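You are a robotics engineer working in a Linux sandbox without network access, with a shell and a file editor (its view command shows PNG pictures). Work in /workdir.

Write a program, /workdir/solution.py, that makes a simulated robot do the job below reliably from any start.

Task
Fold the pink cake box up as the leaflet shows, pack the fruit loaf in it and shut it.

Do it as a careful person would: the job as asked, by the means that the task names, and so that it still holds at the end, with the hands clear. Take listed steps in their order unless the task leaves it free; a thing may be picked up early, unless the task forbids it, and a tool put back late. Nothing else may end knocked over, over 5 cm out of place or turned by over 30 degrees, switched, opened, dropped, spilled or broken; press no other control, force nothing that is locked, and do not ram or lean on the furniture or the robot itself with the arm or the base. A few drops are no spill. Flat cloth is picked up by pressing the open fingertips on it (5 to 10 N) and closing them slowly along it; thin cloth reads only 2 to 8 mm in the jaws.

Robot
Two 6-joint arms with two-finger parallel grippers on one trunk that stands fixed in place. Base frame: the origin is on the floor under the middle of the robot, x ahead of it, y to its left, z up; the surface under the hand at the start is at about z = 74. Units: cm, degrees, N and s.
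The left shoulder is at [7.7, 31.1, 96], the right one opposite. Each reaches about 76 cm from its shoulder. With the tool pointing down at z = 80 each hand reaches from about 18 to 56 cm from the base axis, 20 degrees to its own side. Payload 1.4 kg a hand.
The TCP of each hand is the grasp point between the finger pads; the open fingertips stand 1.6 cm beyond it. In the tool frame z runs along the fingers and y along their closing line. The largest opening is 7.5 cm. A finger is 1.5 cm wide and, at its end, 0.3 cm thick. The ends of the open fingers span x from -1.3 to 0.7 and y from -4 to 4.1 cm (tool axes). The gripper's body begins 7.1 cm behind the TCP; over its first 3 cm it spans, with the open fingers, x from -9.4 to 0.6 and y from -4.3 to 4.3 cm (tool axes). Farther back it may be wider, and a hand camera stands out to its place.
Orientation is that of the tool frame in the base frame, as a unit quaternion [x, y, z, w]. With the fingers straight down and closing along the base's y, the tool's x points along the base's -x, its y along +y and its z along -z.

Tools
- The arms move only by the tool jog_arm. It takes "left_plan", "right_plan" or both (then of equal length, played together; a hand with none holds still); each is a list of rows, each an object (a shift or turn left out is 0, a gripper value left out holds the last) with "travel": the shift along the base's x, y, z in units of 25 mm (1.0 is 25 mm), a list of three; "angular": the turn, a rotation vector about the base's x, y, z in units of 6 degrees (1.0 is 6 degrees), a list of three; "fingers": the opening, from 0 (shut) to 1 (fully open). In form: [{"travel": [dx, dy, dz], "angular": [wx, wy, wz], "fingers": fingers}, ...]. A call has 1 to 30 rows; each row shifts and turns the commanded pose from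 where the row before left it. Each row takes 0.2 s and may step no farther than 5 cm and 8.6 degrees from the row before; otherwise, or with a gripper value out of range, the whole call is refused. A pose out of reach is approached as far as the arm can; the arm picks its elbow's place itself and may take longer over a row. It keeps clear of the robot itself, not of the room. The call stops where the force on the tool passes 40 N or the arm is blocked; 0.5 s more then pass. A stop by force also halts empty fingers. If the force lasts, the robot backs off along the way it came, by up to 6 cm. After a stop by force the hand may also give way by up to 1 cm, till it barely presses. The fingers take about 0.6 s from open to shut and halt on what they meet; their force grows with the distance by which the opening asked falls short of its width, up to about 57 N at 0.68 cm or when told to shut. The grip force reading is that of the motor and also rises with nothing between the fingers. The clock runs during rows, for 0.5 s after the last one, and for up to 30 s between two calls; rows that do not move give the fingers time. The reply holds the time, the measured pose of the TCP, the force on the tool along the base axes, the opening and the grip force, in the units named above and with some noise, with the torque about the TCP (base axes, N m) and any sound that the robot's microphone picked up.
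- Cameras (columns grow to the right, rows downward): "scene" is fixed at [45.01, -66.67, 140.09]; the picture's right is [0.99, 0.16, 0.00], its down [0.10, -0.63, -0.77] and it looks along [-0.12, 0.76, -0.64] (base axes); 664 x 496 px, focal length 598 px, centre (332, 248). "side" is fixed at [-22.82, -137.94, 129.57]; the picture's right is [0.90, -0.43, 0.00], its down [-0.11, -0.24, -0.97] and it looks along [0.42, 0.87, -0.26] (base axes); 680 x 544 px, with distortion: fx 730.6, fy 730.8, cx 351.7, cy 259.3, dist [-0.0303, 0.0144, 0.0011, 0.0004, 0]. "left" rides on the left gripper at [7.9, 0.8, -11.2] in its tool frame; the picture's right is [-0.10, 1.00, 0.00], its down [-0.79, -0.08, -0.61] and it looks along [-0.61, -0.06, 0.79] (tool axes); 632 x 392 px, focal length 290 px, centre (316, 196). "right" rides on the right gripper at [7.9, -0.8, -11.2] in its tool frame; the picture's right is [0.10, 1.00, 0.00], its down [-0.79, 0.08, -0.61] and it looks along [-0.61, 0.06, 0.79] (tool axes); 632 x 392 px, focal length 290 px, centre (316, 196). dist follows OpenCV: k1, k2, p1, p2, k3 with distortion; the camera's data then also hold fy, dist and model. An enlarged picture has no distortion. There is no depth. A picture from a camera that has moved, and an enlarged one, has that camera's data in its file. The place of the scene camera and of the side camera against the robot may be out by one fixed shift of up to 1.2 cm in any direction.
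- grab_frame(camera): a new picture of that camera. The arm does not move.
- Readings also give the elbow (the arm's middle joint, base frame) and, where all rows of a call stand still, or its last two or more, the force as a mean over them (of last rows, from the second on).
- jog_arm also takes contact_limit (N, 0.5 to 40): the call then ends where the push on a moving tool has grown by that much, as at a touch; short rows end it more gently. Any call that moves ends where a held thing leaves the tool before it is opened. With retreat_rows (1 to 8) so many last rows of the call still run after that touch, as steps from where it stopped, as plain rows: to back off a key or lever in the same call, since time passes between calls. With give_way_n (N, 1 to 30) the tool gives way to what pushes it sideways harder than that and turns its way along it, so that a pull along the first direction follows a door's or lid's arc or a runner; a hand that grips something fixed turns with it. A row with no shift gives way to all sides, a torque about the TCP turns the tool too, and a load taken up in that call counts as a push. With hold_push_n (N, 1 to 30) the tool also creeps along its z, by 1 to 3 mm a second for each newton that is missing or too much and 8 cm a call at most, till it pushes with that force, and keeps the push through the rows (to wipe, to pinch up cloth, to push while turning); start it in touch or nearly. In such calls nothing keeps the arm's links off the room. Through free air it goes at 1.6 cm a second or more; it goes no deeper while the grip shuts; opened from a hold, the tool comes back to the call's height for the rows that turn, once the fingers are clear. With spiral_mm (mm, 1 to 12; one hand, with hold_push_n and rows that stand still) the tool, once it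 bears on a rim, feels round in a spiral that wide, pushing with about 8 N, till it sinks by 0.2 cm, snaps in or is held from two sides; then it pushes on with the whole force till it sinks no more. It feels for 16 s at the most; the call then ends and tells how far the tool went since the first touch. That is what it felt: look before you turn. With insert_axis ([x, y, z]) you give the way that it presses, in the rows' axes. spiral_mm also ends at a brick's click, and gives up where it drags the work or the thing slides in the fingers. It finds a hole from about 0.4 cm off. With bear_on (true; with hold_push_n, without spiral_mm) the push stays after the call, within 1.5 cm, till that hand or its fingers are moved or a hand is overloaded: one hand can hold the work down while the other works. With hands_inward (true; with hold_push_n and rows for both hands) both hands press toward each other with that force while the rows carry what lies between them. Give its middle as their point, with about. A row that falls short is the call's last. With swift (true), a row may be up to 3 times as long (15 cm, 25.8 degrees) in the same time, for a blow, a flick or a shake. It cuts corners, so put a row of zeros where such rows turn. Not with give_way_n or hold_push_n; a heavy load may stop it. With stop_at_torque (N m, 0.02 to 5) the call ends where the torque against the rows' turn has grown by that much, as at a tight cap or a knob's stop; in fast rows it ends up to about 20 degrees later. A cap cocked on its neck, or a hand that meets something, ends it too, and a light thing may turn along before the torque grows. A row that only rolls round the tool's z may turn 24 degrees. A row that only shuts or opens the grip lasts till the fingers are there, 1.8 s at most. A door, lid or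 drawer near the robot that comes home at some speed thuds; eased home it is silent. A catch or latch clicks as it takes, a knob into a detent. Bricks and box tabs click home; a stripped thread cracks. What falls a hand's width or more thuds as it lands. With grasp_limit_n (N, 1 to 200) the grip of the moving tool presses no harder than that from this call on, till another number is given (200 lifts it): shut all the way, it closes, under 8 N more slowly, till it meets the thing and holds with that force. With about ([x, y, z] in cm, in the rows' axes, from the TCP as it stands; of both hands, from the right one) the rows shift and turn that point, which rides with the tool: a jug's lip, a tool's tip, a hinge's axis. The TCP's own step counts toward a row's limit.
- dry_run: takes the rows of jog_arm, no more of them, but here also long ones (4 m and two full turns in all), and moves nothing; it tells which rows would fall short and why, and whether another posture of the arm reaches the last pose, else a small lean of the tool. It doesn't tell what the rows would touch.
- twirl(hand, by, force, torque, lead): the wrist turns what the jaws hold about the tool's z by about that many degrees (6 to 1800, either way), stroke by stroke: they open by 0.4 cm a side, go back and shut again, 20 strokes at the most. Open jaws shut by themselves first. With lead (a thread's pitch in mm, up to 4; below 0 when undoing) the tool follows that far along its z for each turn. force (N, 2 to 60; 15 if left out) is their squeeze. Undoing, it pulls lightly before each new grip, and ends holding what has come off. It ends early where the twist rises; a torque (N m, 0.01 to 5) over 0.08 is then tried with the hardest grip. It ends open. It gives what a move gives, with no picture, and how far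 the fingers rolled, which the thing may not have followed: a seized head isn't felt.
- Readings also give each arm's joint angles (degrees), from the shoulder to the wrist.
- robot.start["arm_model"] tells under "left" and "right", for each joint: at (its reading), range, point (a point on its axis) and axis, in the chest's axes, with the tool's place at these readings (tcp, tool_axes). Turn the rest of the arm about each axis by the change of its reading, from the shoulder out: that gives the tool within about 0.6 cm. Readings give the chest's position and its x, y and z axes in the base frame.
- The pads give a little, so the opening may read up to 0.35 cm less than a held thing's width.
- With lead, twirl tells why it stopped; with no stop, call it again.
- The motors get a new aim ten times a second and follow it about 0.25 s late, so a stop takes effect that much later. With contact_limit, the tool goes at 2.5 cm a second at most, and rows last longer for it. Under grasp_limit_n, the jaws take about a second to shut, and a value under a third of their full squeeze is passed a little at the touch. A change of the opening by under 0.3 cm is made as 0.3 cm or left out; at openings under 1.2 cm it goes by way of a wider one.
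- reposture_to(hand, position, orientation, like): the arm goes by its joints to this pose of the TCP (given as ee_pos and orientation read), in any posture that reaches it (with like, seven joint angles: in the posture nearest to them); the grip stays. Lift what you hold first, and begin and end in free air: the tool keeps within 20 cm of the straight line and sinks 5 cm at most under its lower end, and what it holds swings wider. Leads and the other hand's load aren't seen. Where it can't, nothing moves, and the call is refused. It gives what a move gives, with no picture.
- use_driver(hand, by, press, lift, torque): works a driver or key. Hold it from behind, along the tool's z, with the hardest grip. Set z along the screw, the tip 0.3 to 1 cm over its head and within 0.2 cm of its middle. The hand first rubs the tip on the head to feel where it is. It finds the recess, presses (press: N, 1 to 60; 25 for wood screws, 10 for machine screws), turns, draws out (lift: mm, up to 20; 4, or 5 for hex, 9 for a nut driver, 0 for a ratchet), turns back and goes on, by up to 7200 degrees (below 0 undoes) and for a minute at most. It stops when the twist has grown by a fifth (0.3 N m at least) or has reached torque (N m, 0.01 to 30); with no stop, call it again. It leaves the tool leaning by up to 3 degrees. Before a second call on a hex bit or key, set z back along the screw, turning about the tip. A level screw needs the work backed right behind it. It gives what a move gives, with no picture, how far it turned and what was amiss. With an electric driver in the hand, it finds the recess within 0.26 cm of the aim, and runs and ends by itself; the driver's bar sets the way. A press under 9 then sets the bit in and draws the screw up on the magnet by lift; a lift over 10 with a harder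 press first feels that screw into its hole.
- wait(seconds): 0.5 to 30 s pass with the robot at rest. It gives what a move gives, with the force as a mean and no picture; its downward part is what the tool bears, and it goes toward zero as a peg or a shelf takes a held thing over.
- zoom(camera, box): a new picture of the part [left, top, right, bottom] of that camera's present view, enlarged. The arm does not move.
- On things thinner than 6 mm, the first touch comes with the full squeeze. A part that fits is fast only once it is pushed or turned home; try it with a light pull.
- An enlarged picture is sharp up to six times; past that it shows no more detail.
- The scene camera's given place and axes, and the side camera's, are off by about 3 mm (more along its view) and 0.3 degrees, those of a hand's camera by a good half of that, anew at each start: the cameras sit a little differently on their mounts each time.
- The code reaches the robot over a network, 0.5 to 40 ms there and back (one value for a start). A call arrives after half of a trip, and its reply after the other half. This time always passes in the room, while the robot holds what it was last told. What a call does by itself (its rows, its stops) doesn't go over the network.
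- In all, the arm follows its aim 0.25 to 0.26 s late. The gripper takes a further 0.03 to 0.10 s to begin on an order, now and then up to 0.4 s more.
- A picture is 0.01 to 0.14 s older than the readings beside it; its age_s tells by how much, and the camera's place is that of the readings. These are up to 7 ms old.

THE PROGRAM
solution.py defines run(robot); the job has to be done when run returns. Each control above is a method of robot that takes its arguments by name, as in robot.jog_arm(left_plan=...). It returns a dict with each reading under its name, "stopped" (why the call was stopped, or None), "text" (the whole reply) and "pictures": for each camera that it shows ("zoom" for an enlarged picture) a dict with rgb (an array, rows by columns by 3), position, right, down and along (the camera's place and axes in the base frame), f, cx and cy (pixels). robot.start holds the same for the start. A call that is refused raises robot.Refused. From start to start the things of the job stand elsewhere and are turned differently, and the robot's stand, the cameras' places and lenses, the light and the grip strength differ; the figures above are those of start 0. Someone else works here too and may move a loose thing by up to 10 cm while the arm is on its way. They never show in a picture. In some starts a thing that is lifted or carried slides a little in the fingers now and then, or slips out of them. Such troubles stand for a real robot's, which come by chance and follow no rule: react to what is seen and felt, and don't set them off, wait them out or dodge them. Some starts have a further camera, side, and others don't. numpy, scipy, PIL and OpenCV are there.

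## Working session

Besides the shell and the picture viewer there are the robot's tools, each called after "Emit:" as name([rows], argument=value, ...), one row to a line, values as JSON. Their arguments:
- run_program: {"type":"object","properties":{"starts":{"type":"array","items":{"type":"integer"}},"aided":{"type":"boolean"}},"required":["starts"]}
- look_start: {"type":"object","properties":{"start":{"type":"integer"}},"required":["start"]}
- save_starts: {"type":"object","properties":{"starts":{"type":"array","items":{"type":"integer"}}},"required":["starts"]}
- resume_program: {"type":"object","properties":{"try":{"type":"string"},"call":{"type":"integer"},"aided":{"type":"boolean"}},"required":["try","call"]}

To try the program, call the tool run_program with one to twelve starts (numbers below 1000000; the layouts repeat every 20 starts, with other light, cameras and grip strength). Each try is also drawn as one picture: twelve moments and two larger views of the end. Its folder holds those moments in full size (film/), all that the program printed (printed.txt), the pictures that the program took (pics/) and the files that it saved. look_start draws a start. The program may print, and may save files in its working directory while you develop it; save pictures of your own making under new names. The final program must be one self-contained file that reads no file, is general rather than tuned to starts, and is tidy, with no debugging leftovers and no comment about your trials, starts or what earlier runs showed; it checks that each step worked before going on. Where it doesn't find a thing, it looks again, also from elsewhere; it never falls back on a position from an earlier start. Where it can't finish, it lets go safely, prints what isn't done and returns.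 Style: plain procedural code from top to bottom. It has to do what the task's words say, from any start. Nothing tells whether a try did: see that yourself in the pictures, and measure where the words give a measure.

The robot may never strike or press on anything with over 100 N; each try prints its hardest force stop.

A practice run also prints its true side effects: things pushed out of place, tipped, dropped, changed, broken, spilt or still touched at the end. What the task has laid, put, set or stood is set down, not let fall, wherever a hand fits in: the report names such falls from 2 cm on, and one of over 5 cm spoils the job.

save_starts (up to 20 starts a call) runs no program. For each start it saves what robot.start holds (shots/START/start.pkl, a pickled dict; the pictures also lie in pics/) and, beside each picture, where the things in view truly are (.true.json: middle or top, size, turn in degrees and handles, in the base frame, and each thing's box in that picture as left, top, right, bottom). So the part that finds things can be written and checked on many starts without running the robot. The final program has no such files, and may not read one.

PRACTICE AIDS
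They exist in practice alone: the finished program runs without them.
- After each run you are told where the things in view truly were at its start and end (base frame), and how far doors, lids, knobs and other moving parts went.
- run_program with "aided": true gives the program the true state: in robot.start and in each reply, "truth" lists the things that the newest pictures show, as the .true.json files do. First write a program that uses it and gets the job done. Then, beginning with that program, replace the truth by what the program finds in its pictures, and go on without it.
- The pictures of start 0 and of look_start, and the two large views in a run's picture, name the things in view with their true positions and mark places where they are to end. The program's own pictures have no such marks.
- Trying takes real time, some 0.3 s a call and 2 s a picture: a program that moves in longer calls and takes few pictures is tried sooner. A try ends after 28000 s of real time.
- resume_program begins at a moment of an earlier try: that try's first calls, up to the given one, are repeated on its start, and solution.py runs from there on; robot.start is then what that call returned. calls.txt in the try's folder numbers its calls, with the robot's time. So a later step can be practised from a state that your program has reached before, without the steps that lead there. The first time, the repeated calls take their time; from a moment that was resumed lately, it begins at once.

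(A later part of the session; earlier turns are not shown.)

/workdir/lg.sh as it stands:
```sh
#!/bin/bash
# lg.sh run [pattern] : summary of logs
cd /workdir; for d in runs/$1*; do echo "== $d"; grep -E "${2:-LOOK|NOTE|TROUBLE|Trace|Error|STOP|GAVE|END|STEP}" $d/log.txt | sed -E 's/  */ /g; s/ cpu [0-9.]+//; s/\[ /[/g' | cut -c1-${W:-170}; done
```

Emit:
run_program(starts=[8,1,13,17,2,15], aided=true)

```text
start 8: the program ran to its end; ended at 263 s after 145 calls; force stops 0; side effects: none; picture: runs/069_start8/film.png
truly, at the start (base frame, cm): pink cake box middle [31.9, 8.3, 74.1], turned -175.0 degrees; fruit loaf middle [30.1, -27.4, 75.5], turned 171.0 degrees; pink cake box inside top [31.9, 8.1, 74.3], turned -175.0 degrees; pink cake box front wall middle [31.2, 16.1, 74.1], turned to -0.0 degrees (shut 90.0, open 0.0); pink cake box wall top middle [30.9, 19.0, 74.1], turned to -0.0 degrees (shut 90.0, open 0.0); pink cake box lid flap middle [33.9, -13.6, 74.1], turned to -0.0 degrees (shut 90.0, open 0.0); pink cake box inner wall middle [30.6, 22.0, 74.1], turned to 0.0 degrees (shut 90.0, open 0.0); pink cake box right front ear middle [20.9, 15.0, 74.1], turned to -0.0 degrees (shut 90.0, open 0.0); pink cake box lid middle [33.3, -6.8, 74.1], turned to -0.0 degrees (shut 90.0, open 0.0); pink cake box right lid wing middle [24.4, -7.9, 74.1], turned to 0.0 degrees (shut 90.0, open 0.0); pink cake box right side middle [21.6, 7.3, 74.1], turned to -0.0 degrees (shut 90.0, open 0.0); pink cake box left front ear middle [41.4, 16.9, 74.1], turned to -0.0 degrees (shut 90.0, open 0.0); pink cake box left side middle [42.2, 9.2, 74.1], turned to -0.0 degrees (shut 90.0, open 0.0); pink cake box back wall middle [32.6,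 0.5, 74.1], turned to -0.0 degrees (shut 90.0, open 0.0); pink cake box left lid wing middle [42.3, -6.2, 74.1], turned to 0.0 degrees (shut 90.0, open 0.0); pink cake box right back ear middle [22.4, -0.4, 74.1], turned to 0.0 degrees (shut 90.0, open 0.0)
truly, at the end (base frame, cm): pink cake box middle [39.9, -0.6, 74.2], turned -97.0 degrees; fruit loaf middle [50.7, -25.3, 75.5], turned -180.0 degrees; pink cake box inside top [40.1, -0.6, 74.3], turned -97.0 degrees; pink cake box right front ear middle [34.4, -4.9, 76.9], turned to 86.7 degrees (shut 90.0, open 0.0); pink cake box right side middle [39.0, -8.3, 76.8], turned to 87.2 degrees (shut 90.0, open 0.0); pink cake box front wall middle [32.1, 0.3, 74.2], turned to 0.0 degrees (shut 90.0, open 0.0); pink cake box wall top middle [29.2, 0.6, 74.2], turned to 0.1 degrees (shut 90.0, open 0.0); pink cake box left side middle [40.8, 7.2, 76.8], turned to 85.8 degrees (shut 90.0, open 0.0); pink cake box left front ear middle [33.2, 8.6, 76.8], turned to -10.2 degrees (shut 90.0, open 0.0); pink cake box inner wall middle [26.3, 1.0, 74.2], turned to 0.1 degrees (shut 90.0, open 0.0); pink cake box right back ear middle [46.6, -9.8, 76.8], turned to -12.4 degrees (shut 90.0, open 0.0); pink cake box left back ear middle [48.5, 6.8, 76.8], turned to -10.2 degrees (shut 90.0, open 0.0); pink cake box back wall middle [47.7, -1.5, 74.1], turned to -0.0 degrees (shut 90.0, open 0.0); pink cake box lid middle [55.0, -2.3, 74.2], turned to 0.0 degrees (shut 90.0, open 0.0); pink cake box right lid wing middle [54.2, -11.3, 74.2], turned to 0.1 degrees (shut 90.0, open 0.0); pink cake box left lid wing middle [56.2, 6.6, 74.2], turned to 0.1 degrees (shut 90.0, open 0.0)
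truly, parts that move: pink cake box front wall turns from 90 (shut) to 0 (open) degrees: -0 at the start, -0 to -0 on the way, 0 at the end; pink cake box wall top turns from 90 (shut) to 0 (open) degrees: -0 at the start, -0.1 to 0.2 on the way, 0.1 at the end; pink cake box lid flap turns from 90 (shut) to 0 (open) degrees: -0 at the start, -0 to -0 on the way, 0 at the end; pink cake box inner wall turns from 90 (shut) to 0 (open) degrees: 0 at the start, 0 to 0.1 on the way, 0.1 at the end; pink cake box right front ear turns from 90 (shut) to 0 (open) degrees: -0 at the start, -27.4 to 147.1 on the way, 86.7 at the end; pink cake box lid turns from 90 (shut) to 0 (open) degrees: -0 at the start, -0 to 0.1 on the way, 0 at the end; pink cake box right lid wing turns from 90 (shut) to 0 (open) degrees: 0 at the start, 0 to 0.1 on the way, 0.1 at the end; pink cake box right side turns from 90 (shut) to 0 (open) degrees: -0 at the start, -0 to 146.1 on the way, 87.2 at the end

start 1: the program ran to its end; ended at 781 s after 445 calls; force stops 0; side effects: none; picture: runs/069_start1/film.png
truly, at the start (base frame, cm): pink cake box middle [25.1, 16.9, 74.1], turned -28.0 degrees; fruit loaf middle [30.1, -7.5, 75.5], turned -37.0 degrees; pink cake box inside top [25.1, 17.0, 74.3], turned -28.0 degrees; pink cake box lid middle [32.2, 30.2, 74.1], turned to -0.0 degrees (shut 90.0, open 0.0); pink cake box back wall middle [28.8, 23.8, 74.1], turned to -0.0 degrees (shut 90.0, open 0.0); pink cake box right lid wing middle [40.2, 26.2, 74.1], turned to 0.0 degrees (shut 90.0, open 0.0); pink cake box right front ear middle [30.5, 5.2, 74.1], turned to -0.0 degrees (shut 90.0, open 0.0); pink cake box lid flap middle [35.4, 36.2, 74.1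], turned to -0.0 degrees (shut 90.0, open 0.0); pink cake box right back ear middle [37.8, 18.9, 74.1], turned to 0.0 degrees (shut 90.0, open 0.0); pink cake box inner wall middle [18.6, 4.7, 74.1], turned to 0.0 degrees (shut 90.0, open 0.0); pink cake box left lid wing middle [24.4, 34.7, 74.1], turned to 0.0 degrees (shut 90.0, open 0.0); pink cake box wall top middle [20.0, 7.3, 74.1], turned to -0.0 degrees (shut 90.0, open 0.0); pink cake box front wall middle [21.4, 10.0, 74.1], turned to -0.0 degrees (shut 90.0, open 0.0); pink cake box left back ear middle [19.6, 28.6, 74.1], turned to 0.0 degrees (shut 90.0, open 0.0); pink cake box right side middle [34.2, 12.0, 74.1], turned to -0.0 degrees (shut 90.0, open 0.0); pink cake box left side middle [16.0, 21.8, 74.1], turned to -0.0 degrees (shut 90.0, open 0.0)
truly, at the end (base frame, cm): pink cake box middle [33.7, -1.6, 74.1], turned -4.0 degrees; pink cake box wall top middle [33.4, -6.4, 79.5], turned to 87.8 degrees (shut 90.0, open 0.0); pink cake box front wall middle [33.4, -6.7, 76.8], turned to 89.5 degrees (shut 90.0, open 0.0); pink cake box inner wall middle [33.4, -6.0, 76.9], turned to 91.5 degrees (shut 90.0, open 0.0); pink cake box lid flap middle [33.4, -5.6, 77.2], turned to 86.9 degrees (shut 90.0, open 0.0); pink cake box left front ear middle [28.7, -6.1, 76.8], turned to 89.6 degrees (shut 90.0, open 0.0); pink cake box lid middle [33.7, -0.9, 79.4], turned to 92.9 degrees (shut 90.0, open 0.0); pink cake box back wall middle [34.0, 3.7, 76.8], turned to 87.6 degrees (shut 90.0, open 0.0); pink cake box left back ear middle [29.3, 3.6, 76.8], turned to 89.5 degrees (shut 90.0, open 0.0); pink cake box right back ear middle [38.7, 3.0, 76.8], turned to 89.5 degrees (shut 90.0, open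 0.0); pink cake box left lid wing middle [26.6, -0.6, 77.6], turned to 90.2 degrees (shut 90.0, open 0.0); pink cake box right lid wing middle [40.9, -1.5, 77.6], turned to 91.9 degrees (shut 90.0, open 0.0); pink cake box left side middle [26.1, -1.1, 76.8], turned to 89.8 degrees (shut 90.0, open 0.0); pink cake box right side middle [41.3, -2.1, 76.8], turned to 89.7 degrees (shut 90.0, open 0.0)
truly, parts that move: pink cake box lid turns from 90 (shut) to 0 (open) degrees: -0 at the start, -0.1 to 94 on the way, 92.9 at the end; pink cake box back wall turns from 90 (shut) to 0 (open) degrees: -0 at the start, -0.3 to 90.5 on the way, 87.6 at the end; pink cake box right lid wing turns from 90 (shut) to 0 (open) degrees: 0 at the start, 0 to 157.5 on the way, 91.9 at the end; pink cake box right front ear turns from 90 (shut) to 0 (open) degrees: -0 at the start, -25.7 to 148.8 on the way, 89.6 at the end; pink cake box lid flap turns from 90 (shut) to 0 (open) degrees: -0 at the start, -17.1 to 126.3 on the way, 86.9 at the end; pink cake box right back ear turns from 90 (shut) to 0 (open) degrees: 0 at the start, -25.6 to 142.2 on the way, 89.5 at the end; pink cake box inner wall turns from 90 (shut) to 0 (open) degrees: 0 at the start, 0 to 110 on the way, 91.5 at the end; pink cake box left lid wing turns from 90 (shut) to 0 (open) degrees: 0 at the start, 0 to 154.6 on the way, 90.2 at the end

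start 13: the program ran to its end; ended at 596 s after 318 calls; force stops 0; side effects: cake box front is still touched; cake box inner is still touched; picture: runs/069_start13/film.png
truly, at the start (base frame, cm): pink cake box middle [40.8, 23.2, 74.1], turned 28.0 degrees; fruit loaf middle [42.0, -4.2, 75.5], turned -97.0 degrees; pink cake box inside top [40.7, 23.4, 74.3], turned 28.0 degrees; pink cake box left back ear middle [28.1, 25.2, 74.1], turned to 0.0 degrees (shut 90.0, open 0.0); pink cake box left lid wing middle [25.6, 32.5, 74.1], turned to 0.0 degrees (shut 90.0, open 0.0); pink cake box back wall middle [37.1, 30.1, 74.1], turned to -0.0 degrees (shut 90.0, open 0.0); pink cake box left side middle [31.8, 18.3, 74.1], turned to -0.0 degrees (shut 90.0, open 0.0); pink cake box lid middle [33.6, 36.5, 74.1], turned to -0.0 degrees (shut 90.0, open 0.0); pink cake box lid flap middle [30.4, 42.5, 74.1], turned to -0.0 degrees (shut 90.0, open 0.0); pink cake box left front ear middle [35.5, 11.5, 74.1], turned to -0.0 degrees (shut 90.0, open 0.0); pink cake box right lid wing middle [41.4, 41.0, 74.1], turned to 0.0 degrees (shut 90.0, open 0.0); pink cake box right back ear middle [46.2, 35.0, 74.1], turned to 0.0 degrees (shut 90.0, open 0.0); pink cake box front wall middle [44.6, 16.4, 74.1], turned to -0.0 degrees (shut 90.0, open 0.0); pink cake box right side middle [49.9, 28.2, 74.1], turned to -0.0 degrees (shut 90.0, open 0.0); pink cake box wall top middle [46.0, 13.7, 74.1], turned to -0.0 degrees (shut 90.0, open 0.0); pink cake box inner wall middle [47.4, 11.1, 74.1], turned to 0.0 degrees (shut 90.0, open 0.0)
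truly, at the end (base frame, cm): pink cake box middle [37.9, -13.1, 74.3], turned 31.0 degrees; fruit loaf middle [49.4, -25.9, 75.5], turned -180.0 degrees; pink cake box inside top [37.9, -13.0, 74.4], turned 31.0 degrees; pink cake box wall top middle [40.4, -17.3, 79.6], turned to 89.4 degrees (shut 90.0, open 0.0); pink cake box left front ear middle [36.3, -19.7, 76.9], turned to 89.6 degrees (shut 90.0, open 0.0); pink cake box inner wall middle [40.2, -17.0, 77.0], turned to 91.1 degrees (shut 90.0, open 0.0); pink cake box front wall middle [40.6, -17.6, 76.9], turned to 89.5 degrees (shut 90.0, open 0.0); pink cake box right lid wing middle [37.8, 0.8, 82.0], turned to 92.4 degrees (shut 90.0, open 0.0); pink cake box left side middle [31.3, -17.1, 76.8], turned to 89.3 degrees (shut 90.0, open 0.0); pink cake box right front ear middle [44.5, -14.9, 77.0], turned to 89.6 degrees (shut 90.0, open 0.0); pink cake box lid middle [31.2, -2.0, 80.4], turned to 0.6 degrees (shut 90.0, open 0.0); pink cake box lid flap middle [28.4, 2.7, 84.4], turned to -7.6 degrees (shut 90.0, open 0.0); pink cake box left back ear middle [31.3, -11.4, 76.9], turned to 88.9 degrees (shut 90.0, open 0.0); pink cake box right side middle [44.5, -9.2, 77.0], turned to 89.3 degrees (shut 90.0, open 0.0); pink cake box right back ear middle [39.4, -6.4, 77.0], turned to 85.6 degrees (shut 90.0, open 0.0); pink cake box back wall middle [34.2, -6.9, 75.9], turned to 38.1 degrees (shut 90.0, open 0.0)
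truly, parts that move: pink cake box left back ear turns from 90 (shut) to 0 (open) degrees: 0 at the start, -20.5 to 150.3 on the way, 88.9 at the end; pink cake box left lid wing turns from 90 (shut) to 0 (open) degrees: 0 at the start, 0 to 155.3 on the way, 92.3 at the end; pink cake box back wall turns from 90 (shut) to 0 (open) degrees: -0 at the start, -0.5 to 90.5 on the way, 38.1 at the end; pink cake box left side turns from 90 (shut) to 0 (open) degrees: -0 at the start, -0 to 143.6 on the way, 89.3 at the end; pink cake box lid turns from 90 (shut) to 0 (open) degrees: -0 at the start, -2.8 to 6 on the way, 0.6 at the end; pink cake box lid flap turns from 90 (shut) to 0 (open) degrees: -0 at the start, -18.4 to 1.3 on the way, -7.6 at the end; pink cake box left front ear turns from 90 (shut) to 0 (open) degrees: -0 at the start, -20.5 to 148.9 on the way, 89.6 at the end; pink cake box right lid wing turns from 90 (shut) to 0 (open) degrees: 0 at the start, 0 to 156.5 on the way, 92.4 at the end

start 17: the program ran to its end; ended at 382 s after 211 calls; force stops 0; side effects: cake box front is still touched; cake box inner is still touched; picture: runs/069_start17/film.png
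truly, at the start (base frame, cm): pink cake box middle [37.4, 1.9, 74.1], turned -100.0 degrees; fruit loaf middle [40.1, -21.6, 75.5], turned -105.0 degrees; pink cake box inside top [37.5, 1.9, 74.3], turned -100.0 degrees; pink cake box right side middle [35.6, -8.2, 74.1], turned to -0.0 degrees (shut 90.0, open 0.0); pink cake box right back ear middle [43.2, -9.6, 74.1], turned to 0.0 degrees (shut 90.0, open 0.0); pink cake box right front ear middle [27.9, -6.8, 74.1], turned to -0.0 degrees (shut 90.0, open 0.0); pink cake box right lid wing middle [50.9, -9.6, 74.1], turned to 0.0 degrees (shut 90.0, open 0.0); cake box leaflet middle [65.9, 44.6, 87.3], turned -92.0 degrees; pink cake box back wall middle [45.1, 0.5, 74.1], turned to -0.0 degrees (shut 90.0, open 0.0); pink cake box front wall middle [29.7, 3.3, 74.1], turned to -0.0 degrees (shut 90.0, open 0.0); pink cake box lid middle [52.3, -0.7, 74.1], turned to -0.0 degrees (shut 90.0, open 0.0); pink cake box wall top middle [26.7, 3.8, 74.1], turned to -0.0 degrees (shut 90.0, open 0.0); pink cake box inner wall middle [23.8, 4.4, 74.1], turned to -0.0 degrees (shut 90.0, open 0.0); pink cake box lid flap middle [59.0, -1.9, 74.1], turned to -0.0 degrees (shut 90.0, open 0.0); pink cake box left front ear middle [31.6, 13.4, 74.1], turned to -0.0 degrees (shut 90.0, open 0.0); pink cake box left side middle [39.2, 12.1, 74.1], turned to -0.0 degrees (shut 90.0, open 0.0)
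truly, at the end (base frame, cm): pink cake box middle [35.4, -11.6, 74.2], turned 1.0 degrees; fruit loaf middle [49.1, -25.5, 75.5], turned -180.0 degrees; pink cake box inside top [35.4, -11.5, 74.3], turned 1.0 degrees; pink cake box wall top middle [35.4, -16.5, 79.5], turned to 91.5 degrees (shut 90.0, open 0.0); pink cake box left front ear middle [30.7, -16.6, 76.8], turned to 89.6 degrees (shut 90.0, open 0.0); pink cake box front wall middle [35.5, -16.8, 76.8], turned to 89.5 degrees (shut 90.0, open 0.0); pink cake box inner wall middle [35.4, -16.2, 76.8], turned to 89.0 degrees (shut 90.0, open 0.0); pink cake box right back ear middle [42.0, -3.9, 76.8], turned to 17.2 degrees (shut 90.0, open 0.0); pink cake box left side middle [27.7, -11.8, 76.8], turned to 89.7 degrees (shut 90.0, open 0.0); pink cake box right front ear middle [40.1, -16.4, 76.8], turned to 89.6 degrees (shut 90.0, open 0.0); pink cake box left back ear middle [30.6, -6.9, 76.8], turned to 90.6 degrees (shut 90.0, open 0.0); pink cake box right lid wing middle [44.1, 3.9, 74.2], turned to 0.4 degrees (shut 90.0, open 0.0); pink cake box back wall middle [35.3, -3.8, 74.2], turned to -0.1 degrees (shut 90.0, open 0.0); pink cake box right side middle [43.0, -11.5, 76.8], turned to 91.3 degrees (shut 90.0, open 0.0); pink cake box lid middle [35.1, 3.5, 74.2], turned to 0.0 degrees (shut 90.0, open 0.0); pink cake box lid flap middle [35.0, 10.3, 74.2], turned to 0.1 degrees (shut 90.0, open 0.0)
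truly, parts that move: pink cake box right side turns from 90 (shut) to 0 (open) degrees: -0 at the start, -0 to 143.1 on the way, 91.3 at the end; pink cake box right back ear turns from 90 (shut) to 0 (open) degrees: 0 at the start, -18.9 to 77.5 on the way, 17.2 at the end; pink cake box right front ear turns from 90 (shut) to 0 (open) degrees: -0 at the start, -19 to 148.3 on the way, 89.6 at the end; pink cake box right lid wing turns from 90 (shut) to 0 (open) degrees: 0 at the start, 0 to 0.4 on the way, 0.4 at the end; pink cake box back wall turns from 90 (shut) to 0 (open) degrees: -0 at the start, -0.4 to 0.7 on the way, -0.1 at the end; pink cake box front wall turns from 90 (shut) to 0 (open) degrees: -0 at the start, -0.1 to 91.4 on the way, 89.5 at the end; pink cake box lid turns from 90 (shut) to 0 (open) degrees: -0 at the start, -0 to 0.3 on the way, 0 at the end; pink cake box wall top turns from 90 (shut) to 0 (open) degrees: -0 at the start, -0 to 97.7 on the way, 91.5 at the end

start 2: the program ran to its end; ended at 724 s after 410 calls; force stops 0; side effects: none; picture: runs/069_start2/film.png
truly, at the start (base frame, cm): pink cake box middle [42.2, 16.2, 74.1], turned -52.0 degrees; fruit loaf middle [34.4, -3.3, 75.5], turned -133.0 degrees; pink cake box inside top [42.4, 16.3, 74.3], turned -52.0 degrees; pink cake box inner wall middle [31.4, 7.7, 74.1], turned to -0.0 degrees (shut 90.0, open 0.0); pink cake box wall top middle [33.7, 9.5, 74.1], turned to -0.0 degrees (shut 90.0, open 0.0); pink cake box front wall middle [36.1, 11.4, 74.1], turned to -0.0 degrees (shut 90.0, open 0.0); pink cake box right front ear middle [42.5, 3.3, 74.1], turned to -0.0 degrees (shut 90.0, open 0.0); pink cake box left side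 middle [35.9, 24.3, 74.1], turned to -0.0 degrees (shut 90.0, open 0.0); pink cake box left front ear middle [29.8, 19.5, 74.1], turned to -0.0 degrees (shut 90.0, open 0.0); pink cake box left back ear middle [42.0, 29.1, 74.1], turned to 0.0 degrees (shut 90.0, open 0.0); pink cake box right side middle [48.6, 8.1, 74.1], turned to -0.0 degrees (shut 90.0, open 0.0); pink cake box back wall middle [48.4, 21.0, 74.1], turned to -0.0 degrees (shut 90.0, open 0.0); pink cake box left lid wing middle [48.8, 32.7, 74.1], turned to 0.0 degrees (shut 90.0, open 0.0); pink cake box lid middle [54.1, 25.5, 74.1], turned to -0.0 degrees (shut 90.0, open 0.0); pink cake box right back ear middle [54.7, 12.9, 74.1], turned to 0.0 degrees (shut 90.0, open 0.0); pink cake box lid flap middle [59.5, 29.7, 74.1], turned to -0.0 degrees (shut 90.0, open 0.0)
truly, at the end (base frame, cm): pink cake box middle [32.3, -1.9, 74.1], turned -4.0 degrees; pink cake box wall top middle [32.0, -6.7, 79.5], turned to 89.9 degrees (shut 90.0, open 0.0); pink cake box front wall middle [32.0, -7.0, 76.8], turned to 89.5 degrees (shut 90.0, open 0.0); pink cake box inner wall middle [32.0, -6.3, 76.8], turned to 89.3 degrees (shut 90.0, open 0.0); pink cake box lid flap middle [32.0, -5.9, 77.1], turned to 86.2 degrees (shut 90.0, open 0.0); pink cake box left front ear middle [27.3, -6.4, 76.8], turned to 89.6 degrees (shut 90.0, open 0.0); pink cake box lid middle [32.3, -1.1, 79.3], turned to 93.5 degrees (shut 90.0, open 0.0); pink cake box back wall middle [32.6, 3.4, 76.8], turned to 87.7 degrees (shut 90.0, open 0.0); pink cake box left back ear middle [27.9, 3.3, 76.8], turned to 89.7 degrees (shut 90.0, open 0.0); pink cake box right back ear middle [37.3, 2.7, 76.8], turned to 89.5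 degrees (shut 90.0, open 0.0); pink cake box left lid wing middle [25.2, -0.9, 77.5], turned to 91.8 degrees (shut 90.0, open 0.0); pink cake box right lid wing middle [39.5, -1.8, 77.5], turned to 91.6 degrees (shut 90.0, open 0.0); pink cake box left side middle [24.7, -1.3, 76.8], turned to 89.8 degrees (shut 90.0, open 0.0); pink cake box right side middle [39.9, -2.4, 76.8], turned to 89.8 degrees (shut 90.0, open 0.0)
truly, parts that move: pink cake box inner wall turns from 90 (shut) to 0 (open) degrees: -0 at the start, -0 to 108.7 on the way, 89.3 at the end; pink cake box wall top turns from 90 (shut) to 0 (open) degrees: -0 at the start, -0 to 98.7 on the way, 89.9 at the end; pink cake box front wall turns from 90 (shut) to 0 (open) degrees: -0 at the start, -0.5 to 90.9 on the way, 89.5 at the end; pink cake box right front ear turns from 90 (shut) to 0 (open) degrees: -0 at the start, -25.5 to 148.6 on the way, 89.6 at the end; pink cake box left side turns from 90 (shut) to 0 (open) degrees: -0 at the start, -0 to 145.8 on the way, 89.8 at the end; pink cake box left front ear turns from 90 (shut) to 0 (open) degrees: -0 at the start, -26.6 to 149 on the way, 89.6 at the end; pink cake box left back ear turns from 90 (shut) to 0 (open) degrees: 0 at the start, -26.6 to 163 on the way, 89.7 at the end; pink cake box right side turns from 90 (shut) to 0 (open) degrees: -0 at the start, -0 to 145.4 on the way, 89.8 at the end

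start 15: the program ran to its end; ended at 635 s after 351 calls; force stops 0; side effects: cake box front is still touched; cake box inner is still touched; picture: runs/069_start15/film.png
truly, at the start (base frame, cm): pink cake box middle [30.6, 15.3, 74.1], turned -166.0 degrees; fruit loaf middle [34.6, -16.1, 75.5], turned -110.0 degrees; pink cake box inside top [30.7, 15.1, 74.3], turned -166.0 degrees; pink cake box front wall middle [28.8, 22.9, 74.1], turned to -0.0 degrees (shut 90.0, open 0.0); pink cake box wall top middle [28.0, 25.8, 74.1], turned to -0.0 degrees (shut 90.0, open 0.0); pink cake box inner wall middle [27.3, 28.7, 74.1], turned to 0.0 degrees (shut 90.0, open 0.0); pink cake box left front ear middle [38.8, 25.3, 74.1], turned to -0.0 degrees (shut 90.0, open 0.0); pink cake box left side middle [40.6, 17.8, 74.1], turned to -0.0 degrees (shut 90.0, open 0.0); pink cake box right front ear middle [18.8, 20.3, 74.1], turned to -0.0 degrees (shut 90.0, open 0.0); pink cake box right side middle [20.6, 12.8, 74.1], turned to -0.0 degrees (shut 90.0, open 0.0); pink cake box back wall middle [32.5, 7.7, 74.1], turned to -0.0 degrees (shut 90.0, open 0.0); pink cake box left back ear middle [42.5, 10.2, 74.1], turned to 0.0 degrees (shut 90.0, open 0.0); pink cake box right back ear middle [22.5, 5.3, 74.1], turned to 0.0 degrees (shut 90.0, open 0.0); pink cake box lid middle [34.3, 0.6, 74.1], turned to -0.0 degrees (shut 90.0, open 0.0); pink cake box left lid wing middle [43.1, 2.5, 74.1], turned to 0.0 degrees (shut 90.0, open 0.0); pink cake box right lid wing middle [25.6, -1.8, 74.1], turned to 0.0 degrees (shut 90.0, open 0.0)
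truly, at the end (base frame, cm): pink cake box middle [37.3, -12.6, 74.1], turned 31.0 degrees; fruit loaf middle [49.9, -25.9, 75.5], turned 178.0 degrees; pink cake box inside top [37.3, -12.4, 74.3], turned 31.0 degrees; pink cake box wall top middle [39.9, -16.7, 79.5], turned to 86.1 degrees (shut 90.0, open 0.0); pink cake box left front ear middle [35.8, -19.2, 76.8], turned to 89.6 degrees (shut 90.0, open 0.0); pink cake box right lid wing middle [37.3, 1.2, 82.1], turned to 93.2 degrees (shut 90.0, open 0.0); pink cake box inner wall middle [39.7, -16.4, 76.9], turned to 94.4 degrees (shut 90.0, open 0.0); pink cake box front wall middle [40.0, -17.0, 76.8], turned to 89.7 degrees (shut 90.0, open 0.0); pink cake box left side middle [30.8, -16.6, 76.8], turned to 89.1 degrees (shut 90.0, open 0.0); pink cake box right front ear middle [43.9, -14.2, 76.8], turned to 89.6 degrees (shut 90.0, open 0.0); pink cake box lid middle [30.7, -1.7, 80.6], turned to 0.7 degrees (shut 90.0, open 0.0); pink cake box lid flap middle [27.9, 2.9, 84.9], turned to -7.8 degrees (shut 90.0, open 0.0); pink cake box left back ear middle [30.8, -10.9, 76.8], turned to 90.5 degrees (shut 90.0, open 0.0); pink cake box right back ear middle [38.8, -5.9, 76.8], turned to 87.6 degrees (shut 90.0, open 0.0); pink cake box right side middle [43.9, -8.5, 76.8], turned to 89.4 degrees (shut 90.0, open 0.0); pink cake box back wall middle [33.6, -6.4, 75.9], turned to 40.3 degrees (shut 90.0, open 0.0)
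truly, parts that move: pink cake box front wall turns from 90 (shut) to 0 (open) degrees: -0 at the start, -1.3 to 91.1 on the way, 89.7 at the end; pink cake box wall top turns from 90 (shut) to 0 (open) degrees: -0 at the start, -0 to 98.2 on the way, 86.1 at the end; pink cake box inner wall turns from 90 (shut) to 0 (open) degrees: 0 at the start, 0 to 108.7 on the way, 94.4 at the end; pink cake box left front ear turns from 90 (shut) to 0 (open) degrees: -0 at the start, -21.9 to 149.2 on the way, 89.6 at the end; pink cake box left side turns from 90 (shut) to 0 (open) degrees: -0 at the start, -0 to 144.1 on the way, 89.1 at the end; pink cake box right front ear turns from 90 (shut) to 0 (open) degrees: -0 at the start, -20.4 to 149.8 on the way, 89.6 at the end; pink cake box right side turns from 90 (shut) to 0 (open) degrees: -0 at the start, -0 to 143.6 on the way, 89.4 at the end; pink cake box back wall turns from 90 (shut) to 0 (open) degrees: -0 at the start, -0.5 to 90.5 on the way, 40.3 at the end
```

```bash
cd /workdir && ./lg.sh 069 'TROUBLE|Trace|Error|NOTE|END|FINI' | grep -v "left the tool\|head pan"
```

```text
== runs/069_start1
 NOTE 251 heard: click, click
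FINISHED
END back 88 bearL 90 bearR 90 fearL 90 fearR 90 flap 87 front 90 inner 92 lid 93 sideL 90 sideR 90 top 88 wingL 90 wingR 92 box [33.7 -1.6 -4. ] loaf [33.8 -1.6 -4. 1.8] 
== runs/069_start13
 NOTE 227 heard: click, click
 NOTE 315 left hand out of reach, approached as far as the arm can: row 1 (row 1: the arm can't take that pose from this posture; short by 0.0 cm and 3.0 degrees)
TROUBLE fold_wing (1,) left hand out of reach, approached as far as the arm can: row 1 (row 1: the arm can't take that pose from this posture; short by 0.0 cm and 3.0 deg
== runs/069_start15
 NOTE 258 heard: click, click
 NOTE 348 left hand out of reach, approached as far as the arm can: row 1 (row 1: the arm can't take that pose from this posture; short by 0.0 cm and 3.0 degrees)
TROUBLE fold_wing (1,) left hand out of reach, approached as far as the arm can: row 1 (row 1: the arm can't take that pose from this posture; short by 0.0 cm and 3.0 deg
== runs/069_start17
 NOTE 177 heard: click, click
TROUBLE fold_back_ear (1,) the ear stays at 19 degrees #208
== runs/069_start2
 NOTE 218 heard: click, click
FINISHED
END back 88 bearL 90 bearR 90 fearL 90 fearR 90 flap 86 front 90 inner 89 lid 94 sideL 90 sideR 90 top 90 wingL 92 wingR 92 box [32.3 -1.9 -4. ] loaf [32.8 -1.9 177. 1.8]
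== runs/069_start8
 NOTE 142 stops so far: 1
 NOTE 142 stopped in row 8 (left hand): the arm was blocked; the commanded pose is now the measured one
TROUBLE fold_front_ear (1,) stopped in row 8 (left hand): the arm was blocked; the commanded pose is now the measured one #142
```

```bash
cd /workdir && ls runs | tail -12 && wc -l src/*.py
```

```text
066_start7
067_start0
067_start12
067_start3
067_start7
068_start12
069_start1
069_start13
069_start15
069_start17
069_start2
069_start8
  127 src/dev.py
  175 src/est.py
  138 src/find.py
   80 src/kin.py
   92 src/model.py
  222 src/move.py
  103 src/see.py
  684 src/task.py
 1621 total
```

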